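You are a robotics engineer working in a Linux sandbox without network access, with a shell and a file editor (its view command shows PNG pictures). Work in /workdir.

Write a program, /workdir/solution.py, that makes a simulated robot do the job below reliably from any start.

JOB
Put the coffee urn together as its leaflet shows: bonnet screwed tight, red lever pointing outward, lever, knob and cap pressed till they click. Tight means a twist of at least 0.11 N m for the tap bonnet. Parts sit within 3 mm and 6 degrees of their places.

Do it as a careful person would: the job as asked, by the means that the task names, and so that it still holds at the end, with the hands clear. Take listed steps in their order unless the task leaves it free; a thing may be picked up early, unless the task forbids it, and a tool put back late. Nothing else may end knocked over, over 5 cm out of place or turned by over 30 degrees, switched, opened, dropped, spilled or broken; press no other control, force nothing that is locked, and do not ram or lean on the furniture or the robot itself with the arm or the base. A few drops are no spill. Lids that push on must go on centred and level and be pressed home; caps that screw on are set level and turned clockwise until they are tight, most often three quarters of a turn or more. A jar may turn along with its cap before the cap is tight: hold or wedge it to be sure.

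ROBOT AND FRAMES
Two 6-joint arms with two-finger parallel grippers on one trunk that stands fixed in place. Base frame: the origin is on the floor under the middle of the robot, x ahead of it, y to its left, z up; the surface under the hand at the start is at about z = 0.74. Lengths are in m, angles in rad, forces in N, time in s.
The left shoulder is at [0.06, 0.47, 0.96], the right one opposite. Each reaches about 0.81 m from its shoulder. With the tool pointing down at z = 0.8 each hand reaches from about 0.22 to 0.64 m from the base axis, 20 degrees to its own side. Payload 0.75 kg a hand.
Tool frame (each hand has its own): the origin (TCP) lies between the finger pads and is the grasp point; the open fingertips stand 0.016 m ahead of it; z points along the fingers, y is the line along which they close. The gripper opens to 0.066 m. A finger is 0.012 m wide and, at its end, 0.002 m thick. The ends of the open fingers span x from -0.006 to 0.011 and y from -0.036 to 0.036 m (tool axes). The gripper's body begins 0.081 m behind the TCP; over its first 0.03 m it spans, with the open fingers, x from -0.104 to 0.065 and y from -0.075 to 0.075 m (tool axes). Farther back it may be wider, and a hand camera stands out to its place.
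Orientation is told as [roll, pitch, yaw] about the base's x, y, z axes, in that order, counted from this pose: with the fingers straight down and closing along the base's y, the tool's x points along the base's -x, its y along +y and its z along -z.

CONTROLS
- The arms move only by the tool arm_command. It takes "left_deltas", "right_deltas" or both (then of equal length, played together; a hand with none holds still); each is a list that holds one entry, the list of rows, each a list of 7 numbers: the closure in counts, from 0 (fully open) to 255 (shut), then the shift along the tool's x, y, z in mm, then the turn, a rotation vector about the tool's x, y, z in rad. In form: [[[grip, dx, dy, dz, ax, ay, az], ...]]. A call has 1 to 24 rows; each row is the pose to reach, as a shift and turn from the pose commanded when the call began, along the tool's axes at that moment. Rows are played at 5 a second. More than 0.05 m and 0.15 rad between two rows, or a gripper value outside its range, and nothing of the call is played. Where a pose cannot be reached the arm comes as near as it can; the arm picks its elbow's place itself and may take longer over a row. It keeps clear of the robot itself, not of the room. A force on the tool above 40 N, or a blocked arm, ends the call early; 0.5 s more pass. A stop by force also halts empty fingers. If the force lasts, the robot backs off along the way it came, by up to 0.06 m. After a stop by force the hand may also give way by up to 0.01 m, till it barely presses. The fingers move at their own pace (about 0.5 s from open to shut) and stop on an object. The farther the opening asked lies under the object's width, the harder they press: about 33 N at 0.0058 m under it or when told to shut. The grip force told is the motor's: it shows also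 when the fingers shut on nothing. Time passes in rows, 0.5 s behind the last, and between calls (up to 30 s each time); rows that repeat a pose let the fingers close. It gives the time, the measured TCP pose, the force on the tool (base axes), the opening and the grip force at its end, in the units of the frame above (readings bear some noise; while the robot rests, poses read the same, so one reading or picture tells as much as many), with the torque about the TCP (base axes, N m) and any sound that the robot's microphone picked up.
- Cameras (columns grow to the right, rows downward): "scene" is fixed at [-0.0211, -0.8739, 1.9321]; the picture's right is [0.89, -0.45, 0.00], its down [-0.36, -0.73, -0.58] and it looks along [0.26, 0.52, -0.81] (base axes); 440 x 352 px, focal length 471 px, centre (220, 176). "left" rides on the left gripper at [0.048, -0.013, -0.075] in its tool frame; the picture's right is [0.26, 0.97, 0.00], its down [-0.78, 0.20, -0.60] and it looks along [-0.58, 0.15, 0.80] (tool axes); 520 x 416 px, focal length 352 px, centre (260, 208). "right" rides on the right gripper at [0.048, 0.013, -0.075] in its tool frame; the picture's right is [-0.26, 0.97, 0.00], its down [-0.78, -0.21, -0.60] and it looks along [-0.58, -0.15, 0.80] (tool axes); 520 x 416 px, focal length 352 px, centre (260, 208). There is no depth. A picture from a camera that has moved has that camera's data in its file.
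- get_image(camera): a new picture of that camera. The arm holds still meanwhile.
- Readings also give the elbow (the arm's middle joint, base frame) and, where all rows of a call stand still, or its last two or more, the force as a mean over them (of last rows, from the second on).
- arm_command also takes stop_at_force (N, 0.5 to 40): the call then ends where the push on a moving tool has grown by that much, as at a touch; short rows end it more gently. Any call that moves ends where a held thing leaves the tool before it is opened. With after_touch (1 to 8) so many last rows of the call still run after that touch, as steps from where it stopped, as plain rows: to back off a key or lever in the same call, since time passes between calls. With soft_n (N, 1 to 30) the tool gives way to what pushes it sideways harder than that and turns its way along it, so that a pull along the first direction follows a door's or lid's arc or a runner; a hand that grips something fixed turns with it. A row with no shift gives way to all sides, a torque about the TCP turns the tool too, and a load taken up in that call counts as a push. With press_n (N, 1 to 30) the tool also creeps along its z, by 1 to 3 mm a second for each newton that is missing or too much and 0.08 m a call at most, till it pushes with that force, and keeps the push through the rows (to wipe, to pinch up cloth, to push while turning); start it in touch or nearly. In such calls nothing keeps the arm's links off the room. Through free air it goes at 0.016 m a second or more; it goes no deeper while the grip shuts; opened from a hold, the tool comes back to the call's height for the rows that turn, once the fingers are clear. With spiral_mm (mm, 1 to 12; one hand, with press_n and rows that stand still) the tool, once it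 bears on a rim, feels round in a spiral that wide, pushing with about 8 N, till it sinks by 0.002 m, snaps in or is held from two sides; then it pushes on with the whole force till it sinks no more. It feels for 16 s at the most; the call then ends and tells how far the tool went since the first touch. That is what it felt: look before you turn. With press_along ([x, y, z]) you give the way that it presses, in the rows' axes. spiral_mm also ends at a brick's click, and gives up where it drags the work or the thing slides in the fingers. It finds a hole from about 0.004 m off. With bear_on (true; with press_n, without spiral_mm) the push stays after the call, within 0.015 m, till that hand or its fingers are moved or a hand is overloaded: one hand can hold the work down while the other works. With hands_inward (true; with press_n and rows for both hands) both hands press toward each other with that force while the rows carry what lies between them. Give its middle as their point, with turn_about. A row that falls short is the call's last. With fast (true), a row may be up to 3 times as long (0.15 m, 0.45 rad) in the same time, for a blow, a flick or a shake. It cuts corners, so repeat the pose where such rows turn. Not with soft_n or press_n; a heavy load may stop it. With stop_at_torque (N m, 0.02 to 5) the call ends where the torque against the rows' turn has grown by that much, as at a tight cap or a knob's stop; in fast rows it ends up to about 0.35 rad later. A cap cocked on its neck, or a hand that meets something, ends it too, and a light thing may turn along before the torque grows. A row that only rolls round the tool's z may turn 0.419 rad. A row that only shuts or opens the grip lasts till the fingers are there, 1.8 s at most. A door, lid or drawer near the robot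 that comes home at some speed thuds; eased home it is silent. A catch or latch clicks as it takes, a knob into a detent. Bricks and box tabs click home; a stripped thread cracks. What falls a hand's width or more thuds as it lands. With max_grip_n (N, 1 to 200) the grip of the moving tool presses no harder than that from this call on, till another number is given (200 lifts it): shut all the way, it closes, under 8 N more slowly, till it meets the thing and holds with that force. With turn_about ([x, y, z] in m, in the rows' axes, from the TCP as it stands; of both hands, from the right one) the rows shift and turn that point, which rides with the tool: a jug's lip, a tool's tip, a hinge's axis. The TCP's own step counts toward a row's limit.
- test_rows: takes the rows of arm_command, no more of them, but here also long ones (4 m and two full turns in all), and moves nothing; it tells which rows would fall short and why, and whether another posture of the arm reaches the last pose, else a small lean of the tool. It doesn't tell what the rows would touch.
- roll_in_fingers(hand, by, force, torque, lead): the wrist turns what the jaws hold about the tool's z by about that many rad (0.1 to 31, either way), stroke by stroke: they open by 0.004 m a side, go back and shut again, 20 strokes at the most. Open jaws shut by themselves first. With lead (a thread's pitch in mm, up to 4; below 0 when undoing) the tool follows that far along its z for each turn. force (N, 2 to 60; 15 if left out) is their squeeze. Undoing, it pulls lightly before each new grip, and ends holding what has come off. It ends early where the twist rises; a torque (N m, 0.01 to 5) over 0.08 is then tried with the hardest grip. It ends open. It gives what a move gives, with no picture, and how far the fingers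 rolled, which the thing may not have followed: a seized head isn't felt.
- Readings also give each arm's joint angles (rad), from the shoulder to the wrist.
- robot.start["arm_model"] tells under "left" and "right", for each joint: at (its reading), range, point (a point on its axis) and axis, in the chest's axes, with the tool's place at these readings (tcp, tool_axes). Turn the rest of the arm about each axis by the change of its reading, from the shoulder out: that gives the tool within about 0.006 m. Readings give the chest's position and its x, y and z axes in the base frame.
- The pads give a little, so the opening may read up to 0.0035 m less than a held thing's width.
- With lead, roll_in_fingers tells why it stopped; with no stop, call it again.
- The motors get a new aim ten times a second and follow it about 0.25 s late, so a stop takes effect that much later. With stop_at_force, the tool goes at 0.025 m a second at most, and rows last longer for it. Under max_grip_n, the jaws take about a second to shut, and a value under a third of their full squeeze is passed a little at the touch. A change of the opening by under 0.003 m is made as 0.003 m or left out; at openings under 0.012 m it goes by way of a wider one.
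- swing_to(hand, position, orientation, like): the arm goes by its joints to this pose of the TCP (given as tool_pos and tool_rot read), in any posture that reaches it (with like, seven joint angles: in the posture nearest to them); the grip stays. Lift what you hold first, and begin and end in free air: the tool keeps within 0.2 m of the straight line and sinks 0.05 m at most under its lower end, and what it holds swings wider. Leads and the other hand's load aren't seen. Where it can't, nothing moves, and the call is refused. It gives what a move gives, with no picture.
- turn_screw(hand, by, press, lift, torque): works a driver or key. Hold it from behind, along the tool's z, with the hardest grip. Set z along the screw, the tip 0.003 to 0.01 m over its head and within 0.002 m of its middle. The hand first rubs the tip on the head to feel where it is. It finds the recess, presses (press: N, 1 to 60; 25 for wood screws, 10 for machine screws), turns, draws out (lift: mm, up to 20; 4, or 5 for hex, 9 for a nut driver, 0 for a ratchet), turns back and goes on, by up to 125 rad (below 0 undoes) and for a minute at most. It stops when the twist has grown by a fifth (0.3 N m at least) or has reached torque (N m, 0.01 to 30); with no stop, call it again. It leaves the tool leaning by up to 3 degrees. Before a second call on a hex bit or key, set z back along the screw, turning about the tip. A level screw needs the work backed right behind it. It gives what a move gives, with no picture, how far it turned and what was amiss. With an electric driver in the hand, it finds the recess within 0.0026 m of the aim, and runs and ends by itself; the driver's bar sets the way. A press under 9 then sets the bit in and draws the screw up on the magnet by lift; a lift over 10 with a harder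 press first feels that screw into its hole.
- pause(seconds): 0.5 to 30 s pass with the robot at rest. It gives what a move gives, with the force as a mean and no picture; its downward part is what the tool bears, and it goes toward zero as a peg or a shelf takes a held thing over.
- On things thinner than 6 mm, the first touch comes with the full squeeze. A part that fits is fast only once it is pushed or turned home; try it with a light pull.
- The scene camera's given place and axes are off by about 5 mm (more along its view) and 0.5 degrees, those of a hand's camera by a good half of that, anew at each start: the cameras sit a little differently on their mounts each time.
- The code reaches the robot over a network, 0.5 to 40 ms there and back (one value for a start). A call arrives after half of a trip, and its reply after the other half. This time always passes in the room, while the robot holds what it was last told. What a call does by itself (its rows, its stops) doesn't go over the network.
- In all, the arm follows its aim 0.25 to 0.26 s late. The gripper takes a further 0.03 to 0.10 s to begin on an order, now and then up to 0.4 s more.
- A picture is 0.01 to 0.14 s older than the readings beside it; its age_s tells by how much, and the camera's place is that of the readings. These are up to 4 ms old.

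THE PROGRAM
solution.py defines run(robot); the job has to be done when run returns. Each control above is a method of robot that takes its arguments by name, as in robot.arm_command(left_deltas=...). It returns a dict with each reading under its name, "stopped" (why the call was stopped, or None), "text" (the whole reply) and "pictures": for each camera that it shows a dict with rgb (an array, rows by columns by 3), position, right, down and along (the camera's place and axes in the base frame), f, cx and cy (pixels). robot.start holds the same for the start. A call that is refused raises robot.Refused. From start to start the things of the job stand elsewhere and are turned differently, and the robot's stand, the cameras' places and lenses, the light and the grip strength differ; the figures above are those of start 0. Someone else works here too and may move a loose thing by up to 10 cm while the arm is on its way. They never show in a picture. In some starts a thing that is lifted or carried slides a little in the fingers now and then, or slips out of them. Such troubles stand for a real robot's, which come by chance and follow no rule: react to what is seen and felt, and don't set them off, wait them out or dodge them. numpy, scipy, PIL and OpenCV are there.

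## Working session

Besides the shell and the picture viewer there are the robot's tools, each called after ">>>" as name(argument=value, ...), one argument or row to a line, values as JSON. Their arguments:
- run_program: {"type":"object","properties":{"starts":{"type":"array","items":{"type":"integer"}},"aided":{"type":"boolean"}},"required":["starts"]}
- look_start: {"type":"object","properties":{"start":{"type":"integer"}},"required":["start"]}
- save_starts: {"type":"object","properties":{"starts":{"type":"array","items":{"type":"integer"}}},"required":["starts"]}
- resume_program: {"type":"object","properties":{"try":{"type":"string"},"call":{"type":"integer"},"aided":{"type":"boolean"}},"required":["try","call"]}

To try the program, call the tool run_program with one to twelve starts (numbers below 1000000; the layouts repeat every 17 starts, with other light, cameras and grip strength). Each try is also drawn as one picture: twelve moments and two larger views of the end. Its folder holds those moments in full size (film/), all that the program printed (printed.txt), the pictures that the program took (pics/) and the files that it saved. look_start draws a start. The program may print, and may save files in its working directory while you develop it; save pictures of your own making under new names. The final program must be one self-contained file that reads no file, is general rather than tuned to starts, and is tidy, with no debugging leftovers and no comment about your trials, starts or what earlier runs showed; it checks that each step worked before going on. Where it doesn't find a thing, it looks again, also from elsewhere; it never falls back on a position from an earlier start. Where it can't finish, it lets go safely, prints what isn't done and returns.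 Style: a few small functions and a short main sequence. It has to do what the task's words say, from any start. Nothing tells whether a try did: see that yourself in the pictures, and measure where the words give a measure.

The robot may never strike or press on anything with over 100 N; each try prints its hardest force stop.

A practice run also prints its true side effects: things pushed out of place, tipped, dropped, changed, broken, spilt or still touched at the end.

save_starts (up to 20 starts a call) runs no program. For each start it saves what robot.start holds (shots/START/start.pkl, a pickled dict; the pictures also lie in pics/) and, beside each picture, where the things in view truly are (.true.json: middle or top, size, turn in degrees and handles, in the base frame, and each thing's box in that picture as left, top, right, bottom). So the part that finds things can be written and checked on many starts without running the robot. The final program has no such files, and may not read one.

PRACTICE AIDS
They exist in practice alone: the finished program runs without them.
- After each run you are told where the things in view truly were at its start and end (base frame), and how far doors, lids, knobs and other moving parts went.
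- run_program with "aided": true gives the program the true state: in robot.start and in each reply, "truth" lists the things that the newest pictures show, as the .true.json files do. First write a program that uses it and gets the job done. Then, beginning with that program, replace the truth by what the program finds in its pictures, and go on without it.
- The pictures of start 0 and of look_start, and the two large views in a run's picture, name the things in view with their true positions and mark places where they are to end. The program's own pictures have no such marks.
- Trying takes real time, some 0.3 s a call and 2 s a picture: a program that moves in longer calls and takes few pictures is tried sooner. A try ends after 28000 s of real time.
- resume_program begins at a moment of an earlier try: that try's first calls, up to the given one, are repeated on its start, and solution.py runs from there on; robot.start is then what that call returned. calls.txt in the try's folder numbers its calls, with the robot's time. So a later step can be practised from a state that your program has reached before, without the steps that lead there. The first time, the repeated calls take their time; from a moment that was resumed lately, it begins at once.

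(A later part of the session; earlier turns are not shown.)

```bash
cd /workdir; cat src/d_arm.py src/e_plan.py
```

```text
# --------------------------------------------------------------------- arm

class Arm:
    """One arm with its gripper and camera. Poses are those of the real tool, in the base frame."""

    def __init__(self, robot, name):
        self.robot, self.name, self.side = robot, name, 1 if name == "left" else -1
        self.zero, self.shift, self.mount = np.zeros(6), np.zeros(3), nominal_mount(self.side)
        self.table_colour = None
        self.grip, self.trim = 0, np.zeros(6)
        self.held = self.in_hand = self.taken_from = None
        self.clicked = self.steadying = False
        self.take(robot.start)
        self.aim, self.aim_is_exact = self.order(self.q), False

    def take(self, reply):
        turn = Rotation.from_euler("xyz", reply[f"{self.name}_tool_rot"]).as_matrix()
        read = Pose(reply[f"{self.name}_tool_pos"], turn @ FINGERS_DOWN)
        self.q = inverse(self.side, read, wrist_back=reply[f"{self.name}_joint angles"][5] < 0)
        self.width, self.reply = reply[f"{self.name}_gripper_width"], reply
        self.clicked = (self.clicked or "snap" in reply["text"] or "click" in reply["text"]) and "pop" not in reply["text"]
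        if self.held:
            self.held.pose = self.pose @ self.in_hand

    @property
    def pose(self):
        return self.pose_at(self.q)

    def pose_at(self, q):
        return forward(self.side, q + self.zero) + self.shift

    def joints(self, pose):
        return inverse(self.side, pose + -self.shift) - self.zero

    def look(self):
        return View(self, self.robot.get_image(camera=self.name)["pictures"][self.name])

    def order(self, q, travel=0.0, wrench=np.zeros(6)):
        """The aim that brings the soft joints to q after this travel, while the tool exerts the wrench."""
        sag, friction = sag_and_friction(self.side, q)
        bending = jacobian(self.side, q).T @ wrench / JOINT_STIFFNESS
        return q - sag + friction * np.clip(travel / 0.001, -1, 1) + bending + self.trim

    def play(self, aims, **options):
        """Sends the joint aims as rows, with more rows put in where they lie far apart."""
        poses = [forward(self.side, self.aim)]
        for aim in aims:
            poses += line(poses[-1], forward(self.side, aim), 0.04, 0.13)
        for first in range(0, len(poses) - 1, 24):
            rows = [Pose().twist_to(poses[first].inv() @ pose) / [MM, MM, MM, 1, 1, 1] for pose in poses[first + 1:first + 25]]
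            self.take(self.robot.arm_command(**{f"{self.name}_deltas": [[[self.grip, *row.tolist()] for row in rows]]}, **options))
            if self.reply["stopped"] or "short by" in self.reply["text"]:
                self.aim, self.aim_is_exact = self.order(self.q), False
                return
        self.aim = aims[-1]

    def check(self):
        stopped = self.reply["stopped"] or ""
        if self.held and (self.width < 0.003 or "left the tool" in stopped):
            name, self.held = self.held.name, None
            raise Trouble(f"the {name} slipped out of the fingers")
        if stopped:
            raise Trouble(f"the {self.name} arm was stopped: {stopped}")

    def ease(self):
        """Stops pushing."""
        self.play([(self.aim + self.order(self.q)) / 2, self.order(self.q)])

    def glide(self, *goals):
        """Moves the tool in straight lines and leaves the joints at ease."""
        poses, q, aims = [self.pose], self.q, []
        for goal in goals:
            poses += line(poses[-1], goal, 0.02, 0.1)
        for pose in poses[1:]:
            before, q = q, self.joints(pose)
            aims.append(self.order(q, q - before))
        self.play(aims + aims[-1:] * 2 + [self.order(q)])
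        self.check()
        return self.q - q

    def settle(self, goal, tolerance=0.0008):
        """Moves through free air until the readings agree with the goal."""
        for _ in range(4):
            self.trim = np.clip(self.trim - 0.25 * self.glide(goal), -0.005, 0.005)
            error = self.pose.twist_to(goal)
            if norm(error[:3] * [1, 1, 0.6]) < tolerance and norm(error[3:]) < 0.012:
                break

    def jump(self, aim):
        """Sends the arm to its aim by the joints. Unlike rows, this does not count from the last command."""
        pose = forward(self.side, aim)
        angles = Rotation.from_matrix(pose.R @ FINGERS_DOWN).as_euler("xyz")
        with contextlib.suppress(self.robot.Refused):
            self.take(self.robot.swing_to(hand=self.name, position=pose.p.tolist(), orientation=angles.tolist(),
                                          like=np.insert(aim, 2, 0).tolist()))
            self.aim_is_exact = not self.reply["stopped"]
            self.aim = aim if self.aim_is_exact else self.order(self.q)
            self.check()

    def swing(self, q):
        """Goes to q with all joints moving evenly: in gentle rows, unless the wrist is too straight for that."""
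        self.trim *= 0.5
        aim = self.order(q, q - self.q)
        if self.q[4] < 0.15:
            self.jump(aim)
        elif not self.aim_is_exact:
            self.jump(self.order(self.q))
        if self.aim is not aim:
            rows = 3 + int(max(np.abs(aim - self.aim).max() / 0.08, norm(self.pose_at(q).p - self.pose.p) / 0.028))
            self.play(self.aim + np.outer(np.sin(np.linspace(0, np.pi / 2, rows)[1:])**2, aim - self.aim))
            self.check()
        if np.abs(self.q - q).max() > 0.1:
            self.jump(aim)
        if np.abs(self.q - q).max() > 0.1:
            raise Trouble(f"the {self.name} arm did not get where it should")

    def open(self, width=0.066):
        grip = int(np.clip(255 * (1 - width / 0.066), 0, 255))
        if grip != self.grip:
            self.grip = grip
            self.play([self.order(self.q)])

    def close(self, force):
        self.grip, aim = 255, self.order(self.q)
        for _ in range(6):
            self.play([aim] * 4, max_grip_n=force)
            if self.reply[f"{self.name}_grasp_force"] > 0.6 * min(force, 20):
                break


def line(start, end, step, turn):
    """Evenly spaced poses after start, up to end."""
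    twist = start.twist_to(end)
    count = 1 + int(max(norm(twist[:3]) / step, norm(twist[3:]) / turn))
    return [start.nudged(twist * k / count) for k in range(1, count + 1)]


# ---------------------------------------------------------------- planning

@dataclass
class Fit:
    """How a part is held and where it goes. Lengths in mm, heights above the table, forces in N."""
    site: tuple       # place of its axis on the urn
    guides: tuple     # the pieces whose outline shows that place
    arrive: float     # height of its underside as it comes in
    entry: float      # ... as it begins to engage
    seat: float       # ... when it is home
    hold: float       # height of the fingertips on the part
    width: float      # its width there
    squeeze: float
    drop: float = 0   # how far it may slide home by itself
    press: float = 5  # the hardest push while it is held
    search: float = 2.2  # how far around its place it is tried when it catches
    reach: float = 3  # how far level fingers would reach past its axis
    share: float = 0.85  # of the allowed error, above which it is worth another try
    keyed: bool = False
    play: float = 16  # how much wider than the part the fingers open
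    offset: float = 0  # how far from its axis it is gripped
    roll: float = 0   # by how much the grip is turned about the part's x axis
    heading: float = None  # the only heading of the hand at which the fingers meet it squarely

    def at(self, height):
        return Pose(np.r_[self.site, height] * MM)


FITS = {
    "plunger": Fit(TAP, ("tap",), 105, 71, 46, 44, 6.8, 25),
    "spring": Fit(TAP, ("plunger", "tap"), 140, 111, 75.5, 6.5, 12.4, 8, drop=6),
    "bonnet": Fit(TAP, ("plunger", "tap"), 137, 111, 64, 14, 36.6, 20, drop=6, reach=11),
    "lever": Fit(TAP, ("plunger", "bonnet"), 140, 111, 99, 7, 18, 40, press=26, keyed=True),
    "seal": Fit(GAUGE, ("gauge",), 90, 58.3, 45, 19, 20, 6, press=25, share=0.45),
    "tube": Fit(GAUGE, ("seal", "gauge"), 100, 72.5, 46, 78, 12, 25, press=7),
    "cap": Fit(GAUGE, ("tube", "seal"), 195, 168, 156, 6.5, 20, 35, press=12),
    "pump": Fit(POT, ("pot",), 192, 46, 38, 129, 12, 30, search=4.5),
    "basket": Fit(POT, ("pump",), 208, 184, 108, 33, 19.6, 40, drop=10),
    "spreader": Fit(POT, ("pump", "basket"), 208, 184, 156, 10, 23.4, 30, drop=3),
    "lid": Fit(POT, ("pot", "pump", "spreader"), 205, 176, 166.5, 30, 40, 40, search=3.5),
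    "knob": Fit(POT, ("lid",), 230, 205.5, 197, 16.5, 36, 40, press=22),
}
CLICKING = ("lever", "cap", "knob")
REVERSIBLE = ("spring", "seal", "tube")
HANDLE = np.array([70.5, -59.1, 155.5]) * MM
TILTS = np.radians(np.arange(-170, 181, 10))
HEADINGS = np.radians(np.arange(0, 360, 15))
FINGERTIP = np.array([0.0025, 0, 0.016])
PLATFORM = (0.172, 0.818)  # x and z of the front edge of the robot's platform
SCREW_STROKE = 0.45
TIGHT = 0.11  # N m
ALLOWED_SHIFT, ALLOWED_ANGLE = 3 * MM, np.radians(6)


def box_surface(low, high):
    points = np.array(list(itertools.product(*(np.linspace(a, b, 2 + (b - a) // 15) for a, b in zip(low, high)))))
    return points[((points == low) | (points == high)).any(1)] * MM


HOUSING = np.vstack([box_surface((-25, -77, -100), (25, 77, -77)), box_surface((40, -30, -95), (68, 30, -72)),
                     box_surface((-108, -30, -140), (-25, 30, -88))])
FINGER = np.vstack([np.linspace(tip, root, 9) for tip, root in [
    ((-2, 0, 16), (-25, 3, -55)), ((7.5, 0, 16), (28, 3, -55)), ((-2, 2, 16), (-25, 25, -55)),
    ((7.5, 2, 16), (28, 25, -55)), ((2.5, 2, 16), (2, 25, -55))]] + [box_surface((-30, 3, -72), (36, 28, -55)) / MM]) * MM


class Obstacles:
    """The table, the robot's platform, the leaflet's side of the table and some bodies."""

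    def __init__(self, bodies):
        self.solids = [(solid, frame) for body in bodies for _, solid, frame in body.solids(SHAPES, FITTINGS)]
        self.centres = np.reshape([frame.p for _, frame in self.solids], (-1, 3))
        self.reach = np.array([solid.radius + solid.top * np.sin(frame.lean) for solid, frame in self.solids]) + 0.06
        self.tops = np.array([frame.p[2] + solid.top + solid.radius * np.sin(frame.lean) for solid, frame in self.solids]) + 0.06

    def distance(self, points, slim_count=0):
        """So many of the first points may reach into hollow things."""
        (x, y, z), slim = points.T, np.arange(len(points)) < slim_count
        platform = np.maximum(x - PLATFORM[0], z - PLATFORM[1])
        columns = np.maximum(np.hypot(x - 0.06, np.abs(y) - 0.47) - 0.08, z - 0.99)
        leaflet = np.max([0.66 + 0.6 * (z - TABLE) - x, np.abs(y) - 0.38, z - 1.01], 0)
        gaps = np.min([z - TABLE, platform, columns, leaflet], 0)
        near = (np.hypot(x - self.centres[:, :1], y - self.centres[:, 1:2]) < self.reach[:, None]) & (z < self.tops[:, None])
        for k in np.flatnonzero(near.any(1)):
            solid, frame = self.solids[k]
            gaps[near[k]] = np.minimum(gaps[near[k]], solid.distance(frame.into(points[near[k]]), slim[near[k]]))
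        return gaps

    def gaps(self, arm, q, width, load=np.zeros((0, 3)), reaching_in=False):
        """Distances of points on the hand, its load and the forearm, with how far each lies behind the fingertips."""
        tool, elbow = arm.pose_at(q), links(arm.side, q)[2][2]
        finger = FINGER + [0, width / 2, 0]
        hand = np.r_[finger, finger * [1, -1, 1], HOUSING, load]
        wrist = tool.p - 0.2 * tool.axis
        limbs = np.r_[np.linspace(tool.p - 0.12 * tool.axis, wrist, 4), np.linspace(wrist, elbow, 9)]
        gaps = self.distance(np.r_[tool.out(hand), limbs], 2 * len(finger) * reaching_in)
        gaps[len(hand):] -= 0.04
        return gaps, np.r_[0.016 - hand[:, 2], [0.1] * len(limbs)]

    def room(self, arm, q, width):
        """The hand's clearance as a multiple of what it needs."""
        gaps, behind = self.gaps(arm, q, width, reaching_in=True)
        return (gaps / np.clip(0.0012 + 0.06 * behind, 0, 0.006)).min()


def grasp_on(fit, heading, tilt):
    """The tool's pose in the frame of the part that it holds. Leaning fingers reach a little past its axis."""
    middle = Pose(np.array([fit.offset, 0, fit.hold]) * MM, rot([fit.roll, 0, 0]))
    return middle @ hand_pose(fit.reach * MM * np.sin(tilt) * rot_z(heading)[:, 0], heading, tilt) @ Pose(-FINGERTIP)


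def stand_off(hand, share=1.0):
    return hand + share * (0.02 * UP - 0.045 * hand.axis)


def behind(hand, share=1.0):
    """A pose from which the camera has what the hand is going to grip well within its picture."""
    return hand + share * (0.012 * UP + hand.R @ [0.012, 0, -0.05])


def opening(fit):
    return (fit.width + fit.play) * MM


def strain(arm, poses, width, obstacles):
    """A cost for working at these poses: endless where the arm cannot reach them or would touch something."""
    angles = []
    for pose in poses:
        angles.append(arm.joints(pose))
        if joint_room(angles[-1]) < 0 or np.abs(angles[-1] - angles[0]).max() > 1.1:
            return np.inf
    room = np.inf
    for q in angles:
        room = min(room, obstacles.room(arm, q, width))
        if room < 1:
            return np.inf
    from_body = min(norm(np.maximum(pose.p[::2] - PLATFORM, 0)) for pose in poses)
    cramped = 1.5 * np.exp(-min(map(joint_room, angles)) / 0.12) + 4 / room**3 + 60 * max(0.06 - from_body, 0)
    return cramped + 0.25 * angles[0][3]**2 + 0.04 * angles[0][5]**2


def lifting(hand):
    return [stand_off(hand, 0.5), stand_off(hand), hand + 0.04 * UP]


def strain_tables(arms, fit, pose, bodies, passes=lifting):
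    """For each arm, the strain of each tilt and heading for a part at this pose; passes(hand) lists where else the hand has to go."""
    tables = {arm: np.full((len(TILTS), len(HEADINGS)), np.inf) for arm in arms}
    obstacles, others = Obstacles(bodies), Obstacles([body for body in bodies if body.pose is not pose])
    for (i, tilt), (j, heading), arm in itertools.product(enumerate(TILTS), enumerate(HEADINGS), arms):
        hand = pose @ grasp_on(fit, heading, tilt)
        possible = hand.axis[2] < -0.4 and (fit.heading is None or abs(np.sin(heading - fit.heading)) < 0.01)
        cost = strain(arm, [hand, *passes(hand)], opening(fit), obstacles) if possible else np.inf
        if cost < np.inf:
            closing = min(others.room(arm, arm.joints(hand), (fit.width + play) * MM) for play in (0, fit.play / 2))
            slant = np.arctan2(-hand.R[2, 0], -hand.R[2, 2])
            tables[arm][i, j] = cost + 0.8 * (slant - 0.2)**2 + (1 / closing**3 if closing > 1 else np.inf)
    return tables


@dataclass
class Route:
    """One arm's way of taking a part and of holding it over its goal, against which it is then turned by `turn`."""
    cost: float
    arm: Arm
    fit: Fit
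    grasp: Pose
    turn: Pose
    spot: Pose = None


def best_route(fit, takes, puts, slack=0):
    """The part may be let go so many steps of tilt short of its goal, to tip the rest of the way by itself."""
    routes, turning = [], np.where(np.eye(len(HEADINGS)), 0, np.inf if fit.keyed else 0)
    for arm, short in itertools.product(takes, range(-slack, slack + 1)):
        total = takes[arm][:, :, None] + np.roll(puts[arm], short, 0)[:, None, :] + turning + 1.5 * abs(short)
        i, j, k = np.unravel_index(total.argmin(), total.shape)
        grasp = grasp_on(fit, HEADINGS[j], TILTS[i])
        routes.append(Route(total.min(), arm, fit, grasp, grasp_on(fit, HEADINGS[k], TILTS[(i - short) % len(TILTS)]) @ grasp.inv()))
    return min(routes, key=lambda route: route.cost)


def ground(bodies, low, high, step):
    """A grid of places on the table and on the trays among these bodies."""
    x, y = np.mgrid[low[0]:high[0]:step, low[1]:high[1]:step].reshape(2, -1)
    places = np.c_[x, y, np.full(len(x), TABLE)]
    for tray in (body for body in bodies if "tray" in body.name):
        places[outside_tray(tray.pose, places) < -0.005, 2] += 0.004
    return places


def free_spots(part, urn, bodies):
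    """Places with room for the part and free air above it, those in front of the urn first. None is nearer to the table's edge than the trays."""
    solid, obstacles = SHAPES[part.name][0], Obstacles([body for body in bodies if body is not part])
    reach = max(0.045, solid.radius + 0.012, part.fallen * (solid.top / 2 + 0.02))
    column = np.array([rot_z(angle)[:, 0] * radius + height * UP for angle in HEADINGS
                       for radius in np.linspace(0.01, reach, 7) for height in (0.006, 0.05, 0.11, 0.15)])
    spots, front = [], min(body.pose.p[0] for body in bodies if "tray" in body.name) - TRAY_HALF[0] + solid.radius
    for spot in sorted(ground(bodies, (max(front, 0.26), -0.5), (0.55, 0.5), 0.02), key=lambda spot: norm(spot - urn.pose.p + [0.22, 0, 0])):
        if all(norm(spot - other) > 0.07 for other in spots) and obstacles.distance(spot + column).min() > 0.002:
            spots.append(spot)
            yield spot


def resting(name, R):
    """A part in this attitude on a flat surface, with its middle over the origin."""
    turned = Body(name, Pose(R=R))
    return Pose(-np.r_[turned.middle[:2], turned.outline()[:, 2].min()], R)


def attitudes(name, kind, yaws=HEADINGS):
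    """The ways in which a part may rest standing, lying or inverted."""
    if name == "lever":
        leans = {"standing": [(0.26, 0), (0, 0)], "lying": [(np.pi / 2, 1.51), (np.pi / 2, -1.51)], "inverted": [(3.08, 0)]}[kind]
    elif kind == "lying":
        leans = [({"plunger": 1.45, "pump": 1.71}.get(name, np.pi / 2), 0)]
    elif kind == "standing" or name in ("bonnet", "cap", "knob"):
        leans, yaws = [(np.pi * (kind == "inverted"), 0)], yaws[:1]
    else:
        leans = []
    return [resting(name, rot_z(yaw) @ rot_y(lean) @ rot_z(spin)) for lean, spin in leans for yaw in yaws]


def handling(part):
    """How a part is held to be moved about or turned over on the table, and how to get it out of a tight corner."""
    fit, top = FITS[part.name], SHAPES[part.name][0].top / MM
    hold = top - 9 if part.pose.lean > 2.4 else max(fit.hold, min(13.5, top - 4.5))
    usual = replace(fit, hold=hold, reach=1.5 if part.fallen else fit.reach)
    if part.name != "lever" or not part.fallen:
        return usual, replace(usual, play=7)
    by_hub = usual if part.pose.lean > 2.4 else replace(usual, hold=top / 2, width=top, roll=np.pi / 2, heading=0)
    return replace(usual, hold=13, width=50, squeeze=20, offset=16, heading=np.pi / 2), replace(by_hub, play=9)


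def stages(part, urn):
    """The attitudes in which a part may be put down on its way: standing, and for one that has fallen, those before that."""
    name, yaws = part.name, HEADINGS[::3]
    if name == "lever" and part.fallen:
        standing = [resting(name, rot_z(yaw)) for yaw in yaws]
    else:
        standing = attitudes(name, "standing", [urn.pose.yaw])[:name != "tube"]
    return [standing, attitudes(name, "lying", yaws), attitudes(name, "inverted", yaws)][:1 + part.fallen + (part.pose.lean > 2.4)]


def routes_for(arms, part, urn, bodies):
    """The direct route to the urn and, where that is awkward, routes to spots from which a better one leads there."""
    name, rest = part.name, [body for body in bodies if body is not part]
    moving, cornered = handling(part)
    fit, slack = replace(FITS[name], reach=moving.reach), 2 * (part.fallen and SHAPES[name][0].top < 0.04)

    def fitting(hand):
        axis = (urn.pose @ fit.at(0)).p
        strokes = [hand.turned(angle, axis) for angle in (-SCREW_STROKE, SCREW_STROKE) if name == "bonnet"]
        return [stand_off(hand), hand + UP * (fit.arrive - fit.seat - fit.drop) * MM, *strokes]

    def tables(grip, pose):
        return strain_tables(arms, grip, pose, [*rest, Body(name, pose)])

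    puts = strain_tables(arms, fit, urn.pose @ fit.at(fit.seat + fit.drop), rest, fitting)
    routes = [best_route(fit, tables(fit, part.pose), puts)]
    routes[0].cost += 4 * (part.fallen and name != "tube")
    if routes[0].cost < 3:
        return routes
    takes, spots = tables(moving, part.pose), list(itertools.islice(free_spots(part, urn, bodies), 6 if moving.offset else 4))
    if all(np.isinf(table).all() for table in takes.values()):
        takes = tables(cornered, part.pose)
    else:
        cornered = None
    ahead = [puts if name == "tube" else {arm: table + np.inf for arm, table in puts.items()}]
    for stage, poses in enumerate(stages(part, urn)):
        if stage and min(route.cost for route in routes) < 3 + 4 * stage:
            break
        goals = {arm: np.min([goal[arm] for goal in ahead], 0) for arm in arms}
        for pose, spot in ((pose + spot, spot) for spot in spots for pose in poses):
            there = tables(moving, pose)
            if stage:
                onward = 2 + best_route(moving, there, goals, slack).cost
            else:
                onward = 3 if moving.offset else best_route(fit, tables(fit, pose), puts).cost
            route = best_route(cornered, takes, tables(cornered, pose)) if cornered else best_route(moving, takes, there, slack)
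            routes.append(replace(route, cost=route.cost + 1 + onward, spot=resting(name, (pose @ route.turn).R) + spot))
            ahead.append({arm: table + onward for arm, table in there.items()})
    return routes


def plan(arms, part, urn, bodies):
    """The best route for a part. One that lies and is alike at both ends may be taken either way up."""
    poses, options = [part.pose], []
    if part.name in REVERSIBLE and part.fallen:
        poses.append(part.pose @ Pose(UP * SHAPES[part.name][0].top, rot_y(np.pi)))
    for pose in poses:
        part.pose = pose if FITS[part.name].keyed else Pose(pose.p, rot_z(bearing(pose.axis)) @ rot_y(pose.lean))
        options += [(route, part.pose) for route in routes_for(arms, part, urn, bodies)]
    route, part.pose = min(options, key=lambda option: option[0].cost)
    if route.cost == np.inf:
        raise Trouble(f"there is no way to take the {part.name}")
    return route


def raised(arm, q, rise):
    """The joint angles that hold the hand higher up and, where that is out of reach, nearer to the shoulder."""
    pose = arm.pose_at(q) + rise * UP
    while joint_room(arm.joints(pose)) < 0 and norm(pose.p[:2] - shoulder(arm.side)[:2]) > 0.45:
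        pose += 0.01 * unit(shoulder(arm.side) - pose.p) * [1, 1, 0]
    return np.clip(arm.joints(pose), JOINT_LOW, JOINT_HIGH)


def way_to(arm, end, obstacles):
    """Joint waypoints from where the arm is to the end that keep the hand and its load well clear."""
    load = arm.pose.into(arm.held.outline()) if arm.held else np.zeros((0, 3))

    def gap(q):
        return obstacles.gaps(arm, q, arm.width, load)[0].min()

    ends, ways = np.array([[gap(arm.q)], [gap(end)]]), []
    for rises in sorted(itertools.product((0, 0.06, 0.13, 0.2), repeat=2), key=sum):
        way = [arm.q, *(raised(arm, q, rise) for q, rise in zip((arm.q, end), rises) if rise), end]
        path = np.vstack([np.linspace(a, b, 2 + int(np.abs((b - a) * [2, 2, 1.5, 1, 1, 0.5]).max() / 0.06)) for a, b in zip(way, way[1:])])
        places = np.array([arm.pose_at(q).p for q in path])
        gaps, away = np.array([gap(q) for q in path]), norm(places - places[[0, -1], None])
        if (gaps > np.minimum((ends - 0.004 + 0.04 * away).min(0), 0.01)).all():
            ways.append(((np.minimum((ends + 0.25 * away).min(0), 0.03) - gaps).max(), way[1:]))
            if ways[-1][0] < 0.002:
                break
    if not ways:
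        raise Trouble(f"the {arm.name} arm has no clear way")
    return min(ways, key=lambda entry: entry[0])[1]
```

```bash
cd /workdir; dev/mk.sh; rm -rf /tmp/src_034; cp -r src /tmp/src_034; cat src/f_find.py src/g_cell.py; df -h /workdir | tail -1; free -m
```

```text
1952 solution.py


# ----------------------------------------------------------------- finding

STEEL, BLACK = (-0.1, 0.06, 0.08), (-1.3, 0.1, 0.06)
RED, RUST, CLEAR = (-1.0, 0.06, 1.1), (-1.3, -0.24, 0.83), (-0.1, 0.1, -0.02)
# Points of each part (mm) with the tints that show there. The parts are looked for in this order.
MARKS = {
    "lid": {(0, 0, 30): (-2.2, 0.22, 0.02), (0, 50, 15): STEEL, (0, -50, 15): STEEL},
    "basket": {(0, 30, 25): STEEL, (0, -30, 25): STEEL},
    "spreader": {(0, 35, 3): STEEL, (0, -35, 3): STEEL},
    "pump": {(0, 0, 5): STEEL},
    "lever": {(0, 0, 14): RED, (32, 0, 14): RED},
    "seal": {(0, 0, 6): RUST, (0, 0, 20): RUST},
    "bonnet": {(0, 0, 14): BLACK},
    "plunger": {(0, 0, 14): STEEL, (0, 0, 52): BLACK},
    "cap": {(0, 0, 9): STEEL},
    "spring": {(0, 0, 8): (-0.7, 0.12, 0.06)},
    "knob": {(0, 0, 15): CLEAR},
    "tube": {(0, 0, height): (-0.3, 0.14, -0.03) for height in (40, 70, 100)},
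}
GRID = 0.0025


class Search:
    """Looks for parts in a set of views. What has been found hides its pixels from later searches."""

    def __init__(self, views, trays, known=(), doubts=()):
        self.views, self.trays, self.doubts = views, trays, doubts
        self.tints = [cv2.blur(view.tints(), (4, 4)) for view in views]
        self.edges = [self.edge_maps(view) for view in views]
        self.open = [view.clear.copy() for view in views]
        for body in known:
            self.explain(body)

    @staticmethod
    def edge_maps(view):
        """For eight directions, how clearly an edge runs near each pixel."""
        pixels = np.dstack(np.meshgrid(np.arange(view.rgb.shape[1]), np.arange(view.rgb.shape[0])))
        strengths = [view.edge_strength(pixels, rot_z(k * np.pi / 8)[:2, 0]) for k in range(8)]
        return np.array([cv2.dilate((s / (s + 4)).astype(np.float32), np.ones((3, 3))) for s in strengths])

    def explain(self, body):
        for view, mask in zip(self.views, self.open):
            for name, solid, frame in body.solids(SHAPES):
                points = frame.out(solid.outline(frame.into(view.camera.p), 0.005)[:, :3])
                if name != "tube" and view.camera.into(points)[:, 2].min() > 0.02:
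                    for part in np.array_split(view.pixels(points[np.argsort(points[:, 2])]), 2 if name == "pump" else 1):
                        cv2.fillConvexPoly(mask, cv2.convexHull(part.round().astype(np.int32)), 0)

    def colour_match(self, marks, attitude, places):
        """For each view and place: whether the marks are in view, and how well their colours agree."""
        points = places[:, None] + attitude.out(np.array(list(marks)) * MM)
        wanted = np.array(list(marks.values()))
        leeway = [0.6, 0.08, 0.035] + np.abs(wanted[:, 2:]) * [0, 0.1, 0.2]
        shown, match = [], []
        for view, tints, mask in zip(self.views, self.tints, self.open):
            pixels = view.pixels(points)
            shown.append(sample(mask, pixels).all((1, 2)))
            match.append(np.exp(-0.3 * (((sample(tints, pixels) - wanted) / leeway)**2).sum(2)).mean(1))
        return np.array(shown), np.array(match)

    def edge_match(self, body, shifts):
        """For each view and each small shift of the body: how much of its outline is in view, and how well it shows."""
        shown, match = np.zeros((2, len(self.views), len(shifts)))
        for k, (view, maps, mask) in enumerate(zip(self.views, self.edges, self.open)):
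            points, tangents = body.edges(view, gap=5)
            pixels, normals = view.normals(points, tangents)
            if view.shows(pixels).any():
                some = slice(None, None, 1 + len(points) // 80)
                u, v = np.clip(view.pixels(points[some] + shifts[:, None]).round().astype(int), 0, np.array(mask.shape[::-1]) - 1).T
                direction = np.round(bearing(normals[some].T) / np.pi * 8).astype(int)[:, None] % 8
                shown[k], match[k] = mask[v, u].mean(0), (mask[v, u] * maps[direction, v, u]).sum(0) / (mask[v, u].sum(0) + 3)
        return shown, match

    def best(self, body, attitudes, places, marks=None):
        """The score and pose of the likeliest place and attitude for the body."""
        trials = []
        for attitude in attitudes:
            colour = np.ones(len(places))
            if marks:
                colour = pooled(*self.colour_match(marks, attitude, places))
            for tile in tiles(places, colour > 0.35):
                trials.append((colour[tile].max(), attitude, places[tile], colour[tile]))
        scores = [(0.0, None)]
        for _, attitude, spots, colour in sorted(trials, key=lambda trial: -trial[0])[:250]:
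            body.pose = attitude + spots.mean(0)
            score = pooled(*self.edge_match(body, spots - spots.mean(0))) * np.sqrt(colour)
            score -= 0.05 * sum(norm((spots - place)[:, :2]) < 0.025 for name, place in self.doubts if name == body.name)
            scores.append((score.max(), attitude + spots[score.argmax()]))
        return max(scores, key=lambda entry: entry[0])

    def part(self, name, low, high, kinds):
        body, propped = Body(name, Pose()), UP * (0.008 if name == "spreader" else 0)
        poses = [pose + propped for kind in kinds for pose in attitudes(name, kind)]
        score, body.pose = self.best(body, poses, ground(self.trays, low, high, GRID), MARKS[name])
        return score, body

    def part_at(self, name, pose):
        body = Body(name, pose)
        shifts = np.mgrid[-4:5, -4:5, :1].reshape(3, -1).T * 2 * MM
        score, body.pose = self.best(body, [pose + -body.middle], body.middle + shifts)
        return score, body

    def urn(self, pieces, low, high):
        pot = Body("pot", Pose())
        score, pose = self.best(pot, [Pose()], ground([], low, high, GRID)[::2])
        urn = Body("urn", pose, pieces)
        turns = [Pose(R=rot_z(yaw)) for yaw in np.radians(np.arange(120, 240, 1.5))]
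        second, urn.pose = self.best(urn.only(("tap", "gauge")), turns, pose.p[None])
        return min(score, second), urn


def pooled(shown, match):
    """The mean over the views that show a place, with a little doubt where these are few."""
    return (shown * match).sum(0) / (shown.sum(0) + 0.4)


def tiles(places, chosen):
    """The indices of the chosen places, in groups that lie close together."""
    index = np.flatnonzero(chosen)
    keys = (places[index, :2] // 0.05) @ [1, 1000]
    return [index[keys == key] for key in np.unique(keys)]


# ------------------------------------------------------------------- scene

PARKED = (0.27, 0.42, 1.08, -0.8, 0.5)
SURVEY = [(0.38, 0.16, 1.03, -2.0, -0.5), (0.28, 0.20, 1.03, -0.3, -0.4), (0.32, 0.04, 1.03, 1.2, -0.3), (0.50, 0.10, 1.03, 1.6, -0.5),
          (0.50, 0.22, 1.03, 1.4, -0.4), (0.36, 0.25, 1.02, 0.9, 0.2), (0.43, 0.46, 1.01, 0.3, -0.4), (0.52, 0.39, 1.02, -1.1, -0.4),
          (0.25, 0.52, 1.02, -1.5, -0.4), (0.33, 0.28, 1.02, -0.9, 0.15)]
HALVES = {"right": ((0.18, -0.7), (0.74, 0.06)), "left": ((0.18, -0.06), (0.74, 0.66))}
LEFT_TRAY_PARTS = ("lid", "spreader", "knob")
TUBE_HOLDER = np.array([35, -85, 4]) * MM


def station(arm, x, y, z, heading=0.0, tilt=0.0):
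    """A pose given for the left arm, mirrored for the right one."""
    return hand_pose((x, arm.side * y, z), arm.side * heading, tilt)


class Cell:
    """The two arms and what is known about the things on the table."""

    def __init__(self, robot):
        self.arms = [Arm(robot, "right"), Arm(robot, "left")]
        self.bodies = {}
        self.pieces = {piece: Pose() for piece in ("pot", "handles", "tap", "gauge")}
        self.surveys = 0
        self.job = None  # the part that is on its way to the urn or has not passed its check there yet
        self.put_aside = None  # the part that was last put down for another try
        self.doubts = []  # names of parts and places at which they have been tried for

    @property
    def urn(self):
        return self.bodies["urn"]

    @property
    def things(self):
        return list(self.bodies.values())

    def other(self, arm):
        return self.arms[arm is self.arms[0]]

    def obstacles(self, arm):
        return Obstacles([body for body in self.things if body is not arm.held])

    def travel(self, arm, goal):
        """Takes the hand to its goal. Before it comes near the urn, the other hand's camera looks whether that is in its place."""
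        other, end = self.other(arm), arm.joints(goal)
        if not (arm.steadying or other.steadying):
            self.park(other)
            if norm((goal.p - self.urn.pose.p)[:2]) < 0.22 < norm((arm.pose.p - self.urn.pose.p)[:2]):
                self.go(arm, raised(arm, end, np.clip(1.02 - goal.p[2], 0.02, 0.1)))
                self.watch(other)
        self.go(arm, end)

    def go(self, arm, end):
        for q in way_to(arm, end, self.obstacles(arm)):
            arm.swing(q)

    def park(self, arm):
        goal = station(arm, *PARKED)
        if norm(arm.pose.p - goal.p) > 0.03:
            self.go(arm, arm.joints(goal))

    def watch(self, arm):
        """Makes sure, with the parked hand's camera, that the urn still stands in its place."""
        arm.open()
        urn = self.urn.only(self.pieces)
        guesses = [(urn.pose, spread(sideways, 4 * MM, 0.01, 0.05), handicap) for sideways, handicap in ((6 * MM, 0), (40 * MM, 0.1))]
        refit_among(urn, [arm.look()], [], guesses)
        if norm(urn.pose.p - self.urn.pose.p) > 0.028:
            raise Trouble("the urn has been moved")

    def reachable(self, arm, pose, posture):
        q = arm.joints(pose)
        return joint_room(q) > 0 and np.abs(q - posture).max() < 1.2 and self.obstacles(arm).room(arm, q, arm.width) > 1.5


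def survey(arm, offset):
    """Looks over the arm's half of the table and calibrates the arm on the way. Returns the views and the tray."""
    views = []
    arm.open()
    for x, y, z, heading, tilt in SURVEY:
        arm.swing(arm.joints(station(arm, x, y, z, heading + offset, tilt)))
        views.append(arm.look())
    arm.swing(arm.joints(station(arm, *PARKED)))
    calibrate_mount(arm, views)
    calibrate_colour(arm, views)
    for view in views:
        view.place()
        view.mask_fingers()
    return views, Body(f"{arm.name} tray", calibrate_arm(arm, views))


def confirm_part(name, searches, poses):
    """The part, if it shows clearly in one of these poses."""
    found = [searches["left" if pose.p[1] > 0 else "right"].part_at(name, pose) for pose in poses]
    return max([(0.38, None), *found], key=lambda entry: entry[0])[1]


def find_part(name, searches):
    """Looks where the part belongs first. Another place or a lying part has to match clearly better."""
    near, far = ("left", "right") if name in LEFT_TRAY_PARTS else ("right", "left")
    standing, fallen = ["standing"], ["lying", "inverted"]
    best = 0.12, None
    for side, kinds, handicap in ((near, standing, 0), (near, fallen, 0.06), (far, standing, 0.04), (far, fallen, 0.08)):
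        if best[0] < 0.4:
            score, body = searches[side].part(name, *HALVES[side], kinds)
            best = max(best, (score - handicap, body), key=lambda entry: entry[0])
    return best[1]


def find_things(cell, views, trays):
    """Finds the urn, then the loose parts that are where they are expected, then the others."""
    expected = {name: [cell.bodies[name].pose] if name in cell.bodies else [] for name in MARKS}
    expected["tube"].append(Pose(trays[0].pose.out(TUBE_HOLDER)))
    everywhere = views["right"] + views["left"]
    score, urn = Search(everywhere, trays).urn(cell.pieces, (0.33, -0.25), (0.7, 0.25))
    if score < 0.2:
        raise Trouble("the urn is not in view")
    cell.bodies = {body.name: body for body in (*trays, urn)}
    searches = {side: Search(views[side], trays, [urn], cell.doubts) for side in views}
    for everywhere_else, name in itertools.product((False, True), MARKS):
        if name not in cell.pieces and name not in cell.bodies:
            part = find_part(name, searches) if everywhere_else else confirm_part(name, searches, expected[name])
            if part:
                cell.bodies[name] = part
                for search in searches.values():
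                    search.explain(part)
    for part in cell.things[3:]:
        close = sorted(everywhere, key=lambda view: norm(view.camera.p - part.pose.p) + (not view.shows(view.pixels(part.pose.p))))
        locate(part, close[:3], cell.things, 2 * MM)


def locate(part, views, others, leeway):
    """Refits a loose part. Unless it looks clearly askew, it is taken to rest as it was thought to."""
    turn = 0.1 if part.name == "lever" or part.fallen else 0.01
    lean = 0.1 if part.name == "lever" else 0.01
    steady, askew, far = spread(leeway, 0.5 * leeway, lean, turn), spread(leeway, 0.7 * leeway, 0.1, turn), spread(2.5 * leeway, 2 * leeway, lean, turn)
    guesses = [(part.pose, steady, 0), (part.pose, askew, 0.05), (part.pose, far, 0.05)]
    refit_among(part, views, others, guesses + swivelled(part, UP, steady))


def swivelled(part, axis, doubt):
    """Further guesses for the lever, which easily swivels about its hub."""
    angles = np.radians([-4, 4, -8, 8, -13, 13, -19, 19, -26, 26, -34, 34]) if FITS[part.name].keyed else []
    return [(Pose(part.pose.p, rot(angle * axis) @ part.pose.R), doubt, 0.04) for angle in angles]


def take_stock(cell):
    """Surveys the whole table, each time from somewhat other angles."""
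    offset, views, trays = 0.25 * np.sin(2 * cell.surveys), {}, []
    cell.surveys += 1
    for arm in cell.arms:
        views[arm.name], tray = survey(arm, offset)
        trays.append(tray)
    find_things(cell, views, trays)
/dev/vda        252G   11G   71G  13% /
               total        used        free      shared  buff/cache   available
Mem:            3984         394        3461          13         372        3590
Swap:              0           0           0
```

>>> run_program(
  starts=[168,169,170,171,172,173,182,183],
)

```text
start 168: the program ran to its end; ended at 1581 s after 961 calls; force stops 0; side effects: none; picture: runs/034_start168/film.png
truly, at the start (base frame, m): coffee urn middle [0.55, -0.011, 0.827], turned -104.0 degrees; pump tube middle [0.376, -0.341, 0.817], turned 72.0 degrees; grounds basket middle [0.55, -0.27, 0.768], turned -90.0 degrees; water spreader middle [0.394, 0.332, 0.762], turned 56.0 degrees; urn lid middle [0.576, 0.348, 0.763], turned -93.0 degrees; tap plunger middle [0.353, -0.214, 0.777], turned -97.0 degrees; tap spring middle [0.458, -0.427, 0.752], turned -1.0 degrees; gauge seal middle [0.425, -0.479, 0.749], turned 9.0 degrees; gauge tube middle [0.505, -0.4, 0.805], turned -90.0 degrees; sight knob middle [0.422, 0.453, 0.758], turned -126.0 degrees; tap bonnet middle [0.341, -0.415, 0.761], turned 114.0 degrees; tap lever middle [0.314, -0.181, 0.754], turned 4.0 degrees; gauge cap middle [0.492, -0.357, 0.752], turned 52.0 degrees; parts tray middle [0.47, -0.315, 0.755], turned -90.0 degrees; parts tray middle [0.513, 0.337, 0.746], turned -93.0 degrees
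truly, at the end (base frame, m): coffee urn middle [0.542, -0.02, 0.827], turned -95.0 degrees; urn lid middle [0.57, 0.004, 0.927], turned 178.0 degrees; gauge seal middle [0.56, -0.119, 0.8], turned 29.0 degrees; gauge tube middle [0.56, -0.119, 0.847], turned -82.0 degrees; sight knob middle [0.57, 0.004, 0.952], turned 92.0 degrees; tap bonnet middle [0.44, 0.016, 0.821], turned 7.0 degrees; tap lever middle [0.423, 0.018, 0.849], turned -96.0 degrees; gauge cap middle [0.56, -0.119, 0.904], turned -11.0 degrees; parts tray middle [0.47, -0.315, 0.755], turned -90.0 degrees; parts tray middle [0.513, 0.337, 0.746], turned -93.0 degrees
lever: the lever is not where it was
The urn is assembled.

start 169: the program ran to its end; ended at 1458 s after 927 calls; force stops 0; side effects: none; picture: runs/034_start169/film.png
truly, at the start (base frame, m): coffee urn middle [0.53, -0.079, 0.827], turned -92.0 degrees; pump tube middle [0.524, -0.451, 0.817], turned 129.0 degrees; grounds basket middle [0.5, -0.32, 0.768], turned -90.0 degrees; water spreader middle [0.305, 0.262, 0.762], turned 15.0 degrees; urn lid middle [0.482, 0.28, 0.763], turned -90.0 degrees; tap plunger middle [0.248, -0.351, 0.773], turned -85.0 degrees; tap spring middle [0.386, -0.434, 0.752], turned -65.0 degrees; gauge seal middle [0.404, -0.394, 0.757], turned -36.0 degrees; gauge tube middle [0.455, -0.45, 0.805], turned -90.0 degrees; sight knob middle [0.371, 0.425, 0.754], turned 137.0 degrees; tap bonnet middle [0.391, -0.531, 0.757], turned 65.0 degrees; tap lever middle [0.311, -0.287, 0.754], turned -90.0 degrees; gauge cap middle [0.335, -0.354, 0.752], turned -1.0 degrees; parts tray middle [0.42, 0.265, 0.746], turned -90.0 degrees; parts tray middle [0.42, -0.365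, 0.755], turned -90.0 degrees
truly, at the end (base frame, m): coffee urn middle [0.529, -0.079, 0.827], turned -92.0 degrees; urn lid middle [0.556, -0.053, 0.927], turned 168.0 degrees; gauge seal middle [0.553, -0.178, 0.8], turned 93.0 degrees; gauge tube middle [0.554, -0.178, 0.847], turned -16.0 degrees; sight knob middle [0.556, -0.053, 0.952], turned -148.0 degrees; gauge cap middle [0.554, -0.178, 0.904], turned -108.0 degrees; parts tray middle [0.42, -0.365, 0.755], turned -90.0 degrees; parts tray middle [0.42, 0.265, 0.746], turned -90.0 degrees
pump: the pump slipped out of the fingers
The urn is assembled.

start 170: the program ran to its end; ended at 1477 s after 955 calls; force stops 0; side effects: none; picture: runs/034_start170/film.png
truly, at the start (base frame, m): coffee urn middle [0.494, -0.076, 0.827], turned -97.0 degrees; pump tube middle [0.371, -0.421, 0.817], turned 15.0 degrees; grounds basket middle [0.5, -0.32, 0.768], turned -90.0 degrees; water spreader middle [0.286, 0.265, 0.762], turned 107.0 degrees; urn lid middle [0.483, 0.267, 0.763], turned -113.0 degrees; tap plunger middle [0.406, -0.269, 0.777], turned -123.0 degrees; tap spring middle [0.521, -0.402, 0.752], turned -83.0 degrees; gauge seal middle [0.27, -0.444, 0.757], turned 33.0 degrees; gauge tube middle [0.455, -0.45, 0.805], turned -90.0 degrees; sight knob middle [0.336, 0.423, 0.754], turned -78.0 degrees; tap bonnet middle [0.301, -0.55, 0.757], turned -53.0 degrees; tap lever middle [0.274, -0.238, 0.754], turned 176.0 degrees; gauge cap middle [0.286, -0.401, 0.752], turned 6.0 degrees; parts tray middle [0.42, -0.365, 0.755], turned -90.0 degrees; parts tray middle [0.42, 0.265, 0.746], turned -90.0 degrees
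truly, at the end (base frame, m): coffee urn middle [0.444, -0.041, 0.827], turned -97.0 degrees; water spreader middle [0.472, -0.019, 0.905], turned -26.0 degrees; urn lid middle [0.473, -0.018, 0.927], turned 144.0 degrees; gauge seal middle [0.458, -0.142, 0.8], turned 14.0 degrees; gauge tube middle [0.458, -0.142, 0.847], turned -29.0 degrees; sight knob middle [0.473, -0.018, 0.952], turned 134.0 degrees; tap bonnet middle [0.342, -0.003, 0.821], turned -130.0 degrees; tap lever middle [0.326, -0.001, 0.849], turned -97.0 degrees; gauge cap middle [0.458, -0.142, 0.904], turned 30.0 degrees; parts tray middle [0.419, -0.365, 0.755], turned -90.0 degrees; parts tray middle [0.42, 0.265, 0.746], turned -90.0 degrees
plunger: the urn is not where it was
The urn is assembled.

start 171: the program ran to its end; ended at 1276 s after 844 calls; force stops 0; side effects: none; picture: runs/034_start171/film.png
truly, at the start (base frame, m): coffee urn middle [0.543, -0.079, 0.827], turned -94.0 degrees; pump tube middle [0.47, -0.542, 0.813], turned 136.0 degrees; grounds basket middle [0.515, -0.353, 0.768], turned 70.0 degrees; water spreader middle [0.342, 0.244, 0.761], turned -86.0 degrees; urn lid middle [0.491, 0.321, 0.763], turned -86.0 degrees; tap plunger middle [0.248, -0.323, 0.773], turned -163.0 degrees; gauge seal middle [0.292, -0.335, 0.757], turned 41.0 degrees; gauge tube middle [0.455, -0.45, 0.805], turned -90.0 degrees; sight knob middle [0.331, 0.404, 0.758], turned -12.0 degrees; tap bonnet middle [0.35, -0.403, 0.761], turned -54.0 degrees; tap lever middle [0.284, -0.243, 0.754], turned -157.0 degrees; gauge cap middle [0.349, -0.314, 0.752], turned -73.0 degrees; parts tray middle [0.42, -0.365, 0.755], turned -90.0 degrees; parts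 tray middle [0.43, 0.302, 0.746], turned -86.0 degrees
truly, at the end (base frame, m): coffee urn middle [0.542, -0.081, 0.827], turned -92.0 degrees; urn lid middle [0.569, -0.056, 0.927], turned 157.0 degrees; gauge seal middle [0.565, -0.18, 0.8], turned 168.0 degrees; gauge tube middle [0.565, -0.18, 0.847], turned 2.0 degrees; sight knob middle [0.569, -0.056, 0.952], turned 57.0 degrees; tap bonnet middle [0.438, -0.051, 0.821], turned 57.0 degrees; tap lever middle [0.421, -0.05, 0.849], turned -93.0 degrees; gauge cap middle [0.565, -0.18, 0.904], turned 26.0 degrees; parts tray middle [0.42, -0.365, 0.755], turned -90.0 degrees; parts tray middle [0.43, 0.302, 0.746], turned -86.0 degrees
The urn is assembled.

start 172: the program ran to its end; ended at 1360 s after 889 calls; force stops 0; side effects: none; picture: runs/034_start172/film.png
truly, at the start (base frame, m): coffee urn middle [0.417, -0.031, 0.827], turned -98.0 degrees; pump tube middle [0.266, -0.442, 0.817], turned 39.0 degrees; grounds basket middle [0.45, -0.32, 0.768], turned -90.0 degrees; water spreader middle [0.333, 0.241, 0.761], turned -85.0 degrees; urn lid middle [0.48, 0.323, 0.763], turned -85.0 degrees; tap plunger middle [0.196, -0.442, 0.773], turned 166.0 degrees; tap spring middle [0.523, -0.557, 0.748], turned 158.0 degrees; gauge seal middle [0.303, -0.324, 0.757], turned 87.0 degrees; gauge tube middle [0.405, -0.45, 0.805], turned -90.0 degrees; sight knob middle [0.343, 0.4, 0.758], turned -13.0 degrees; tap bonnet middle [0.452, -0.536, 0.757], turned -164.0 degrees; tap lever middle [0.261, -0.287, 0.754], turned -90.0 degrees; gauge cap middle [0.367, -0.306, 0.752], turned -51.0 degrees; parts tray middle [0.37, -0.365, 0.755], turned -90.0 degrees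; parts tray middle [0.419, 0.302, 0.746], turned -85.0 degrees
truly, at the end (base frame, m): coffee urn middle [0.413, -0.032, 0.827], turned -98.0 degrees; pump tube middle [0.444, -0.01, 0.851], turned -14.0 degrees; water spreader middle [0.445, -0.011, 0.905], turned 13.0 degrees; urn lid middle [0.443, -0.01, 0.927], turned -38.0 degrees; gauge seal middle [0.426, -0.133, 0.8], turned -122.0 degrees; gauge tube middle [0.426, -0.133, 0.847], turned -13.0 degrees; sight knob middle [0.443, -0.01, 0.952], turned 58.0 degrees; tap bonnet middle [0.313, 0.009, 0.821], turned 115.0 degrees; tap lever middle [0.296, 0.011, 0.849], turned -98.0 degrees; gauge cap middle [0.426, -0.133, 0.904], turned -13.0 degrees; parts tray middle [0.37, -0.366, 0.755], turned -90.0 degrees; parts tray middle [0.419, 0.302, 0.746], turned -84.0 degrees
The urn is assembled.

start 173: the program ran to its end; ended at 1391 s after 944 calls; force stops 1, the hardest at 43 N; side effects: none; picture: runs/034_start173/film.png
truly, at the start (base frame, m): coffee urn middle [0.518, -0.118, 0.827], turned -72.0 degrees; pump tube middle [0.551, -0.486, 0.817], turned 40.0 degrees; grounds basket middle [0.5, -0.37, 0.768], turned -90.0 degrees; water spreader middle [0.36, 0.175, 0.761], turned -82.0 degrees; urn lid middle [0.503, 0.263, 0.763], turned -82.0 degrees; tap plunger middle [0.39, -0.335, 0.777], turned -90.0 degrees; tap spring middle [0.29, -0.446, 0.752], turned -101.0 degrees; gauge seal middle [0.367, -0.392, 0.757], turned 71.0 degrees; gauge tube middle [0.455, -0.5, 0.805], turned -90.0 degrees; sight knob middle [0.345, 0.28, 0.758], turned -87.0 degrees; tap bonnet middle [0.308, -0.587, 0.757], turned 134.0 degrees; tap lever middle [0.254, -0.32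, 0.753], turned -80.0 degrees; gauge cap middle [0.389, -0.521, 0.752], turned 160.0 degrees; parts tray middle [0.42, -0.415, 0.755], turned -90.0 degrees; parts tray middle [0.444, 0.24, 0.746], turned -82.0 degrees
truly, at the end (base frame, m): coffee urn middle [0.517, -0.119, 0.827], turned -73.0 degrees; urn lid middle [0.534, -0.085, 0.927], turned -28.0 degrees; gauge seal middle [0.572, -0.204, 0.8], turned 55.0 degrees; gauge tube middle [0.572, -0.204, 0.847], turned -25.0 degrees; sight knob middle [0.534, -0.085, 0.952], turned 129.0 degrees; tap bonnet middle [0.409, -0.125, 0.821], turned 78.0 degrees; tap lever middle [0.393, -0.131, 0.849], turned -70.0 degrees; gauge cap middle [0.572, -0.204, 0.904], turned 114.0 degrees; parts tray middle [0.42, -0.415, 0.755], turned -90.0 degrees; parts tray middle [0.444, 0.24, 0.746], turned -82.0 degrees
The urn is assembled.

start 182: the program ran to its end; ended at 1982 s after 1162 calls; force stops 0; side effects: none; picture: runs/034_start182/film.png
truly, at the start (base frame, m): coffee urn middle [0.547, 0.093, 0.827], turned -89.0 degrees; pump tube middle [0.554, -0.34, 0.817], turned -73.0 degrees; grounds basket middle [0.5, -0.22, 0.768], turned -90.0 degrees; water spreader middle [0.295, 0.35, 0.762], turned 25.0 degrees; urn lid middle [0.494, 0.423, 0.763], turned -80.0 degrees; tap plunger middle [0.39, -0.185, 0.777], turned -90.0 degrees; tap spring middle [0.303, -0.308, 0.752], turned 45.0 degrees; gauge seal middle [0.596, -0.277, 0.753], turned 52.0 degrees; gauge tube middle [0.455, -0.35, 0.805], turned -90.0 degrees; sight knob middle [0.269, 0.517, 0.756], turned 117.0 degrees; tap bonnet middle [0.294, -0.374, 0.761], turned 111.0 degrees; tap lever middle [0.311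, -0.187, 0.754], turned -90.0 degrees; gauge cap middle [0.475, -0.385, 0.752], turned 156.0 degrees; parts tray middle [0.42, -0.265, 0.755], turned -90.0 degrees; parts tray middle [0.435, 0.397, 0.746], turned -80.0 degrees
truly, at the end (base frame, m): coffee urn middle [0.447, 0.078, 0.827], turned -85.0 degrees; water spreader middle [0.47, 0.107, 0.905], turned -86.0 degrees; urn lid middle [0.471, 0.106, 0.927], turned -122.0 degrees; gauge seal middle [0.482, -0.018, 0.8], turned -153.0 degrees; gauge tube middle [0.482, -0.017, 0.847], turned 21.0 degrees; sight knob middle [0.471, 0.106, 0.952], turned -49.0 degrees; tap bonnet middle [0.34, 0.096, 0.821], turned 20.0 degrees; gauge cap middle [0.482, -0.017, 0.904], turned 113.0 degrees; parts tray middle [0.435, 0.397, 0.746], turned -80.0 degrees; parts tray middle [0.429, -0.263, 0.755], turned -89.0 degrees
plunger: the urn has been moved
pump: the pump slipped out of the fingers
basket: the basket slipped out of the fingers
lid: the urn is not where it was
The urn is assembled.

start 183: the program ran to its end; ended at 1524 s after 980 calls; force stops 0; side effects: none; picture: runs/034_start183/film.png
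truly, at the start (base frame, m): coffee urn middle [0.556, 0.036, 0.827], turned -89.0 degrees; pump tube middle [0.648, -0.453, 0.813], turned -124.0 degrees; grounds basket middle [0.537, -0.251, 0.768], turned -89.0 degrees; water spreader middle [0.362, 0.357, 0.762], turned 168.0 degrees; urn lid middle [0.589, 0.384, 0.764], turned 8.0 degrees; tap plunger middle [0.298, -0.222, 0.773], turned 107.0 degrees; tap spring middle [0.621, -0.369, 0.752], turned -16.0 degrees; gauge seal middle [0.465, -0.372, 0.757], turned 146.0 degrees; gauge tube middle [0.505, -0.35, 0.805], turned -90.0 degrees; sight knob middle [0.371, 0.476, 0.758], turned 11.0 degrees; tap bonnet middle [0.433, -0.281, 0.761], turned 172.0 degrees; tap lever middle [0.33, -0.154, 0.754], turned -88.0 degrees; gauge cap middle [0.405, -0.451, 0.748], turned 175.0 degrees; parts tray middle [0.47, -0.265, 0.755], turned -90.0 degrees; parts tray middle [0.508, 0.381, 0.746], turned -94.0 degrees
truly, at the end (base frame, m): coffee urn middle [0.554, 0.035, 0.827], turned -88.0 degrees; water spreader middle [0.58, 0.061, 0.905], turned -122.0 degrees; urn lid middle [0.579, 0.063, 0.927], turned 31.0 degrees; gauge seal middle [0.585, -0.061, 0.8], turned 115.0 degrees; gauge tube middle [0.585, -0.061, 0.847], turned -121.0 degrees; sight knob middle [0.579, 0.063, 0.952], turned -140.0 degrees; tap lever middle [0.432, 0.056, 0.849], turned -87.0 degrees; gauge cap middle [0.585, -0.061, 0.904], turned 107.0 degrees; parts tray middle [0.508, 0.381, 0.746], turned -94.0 degrees; parts tray middle [0.47, -0.265, 0.755], turned -90.0 degrees
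The urn is assembled.
```

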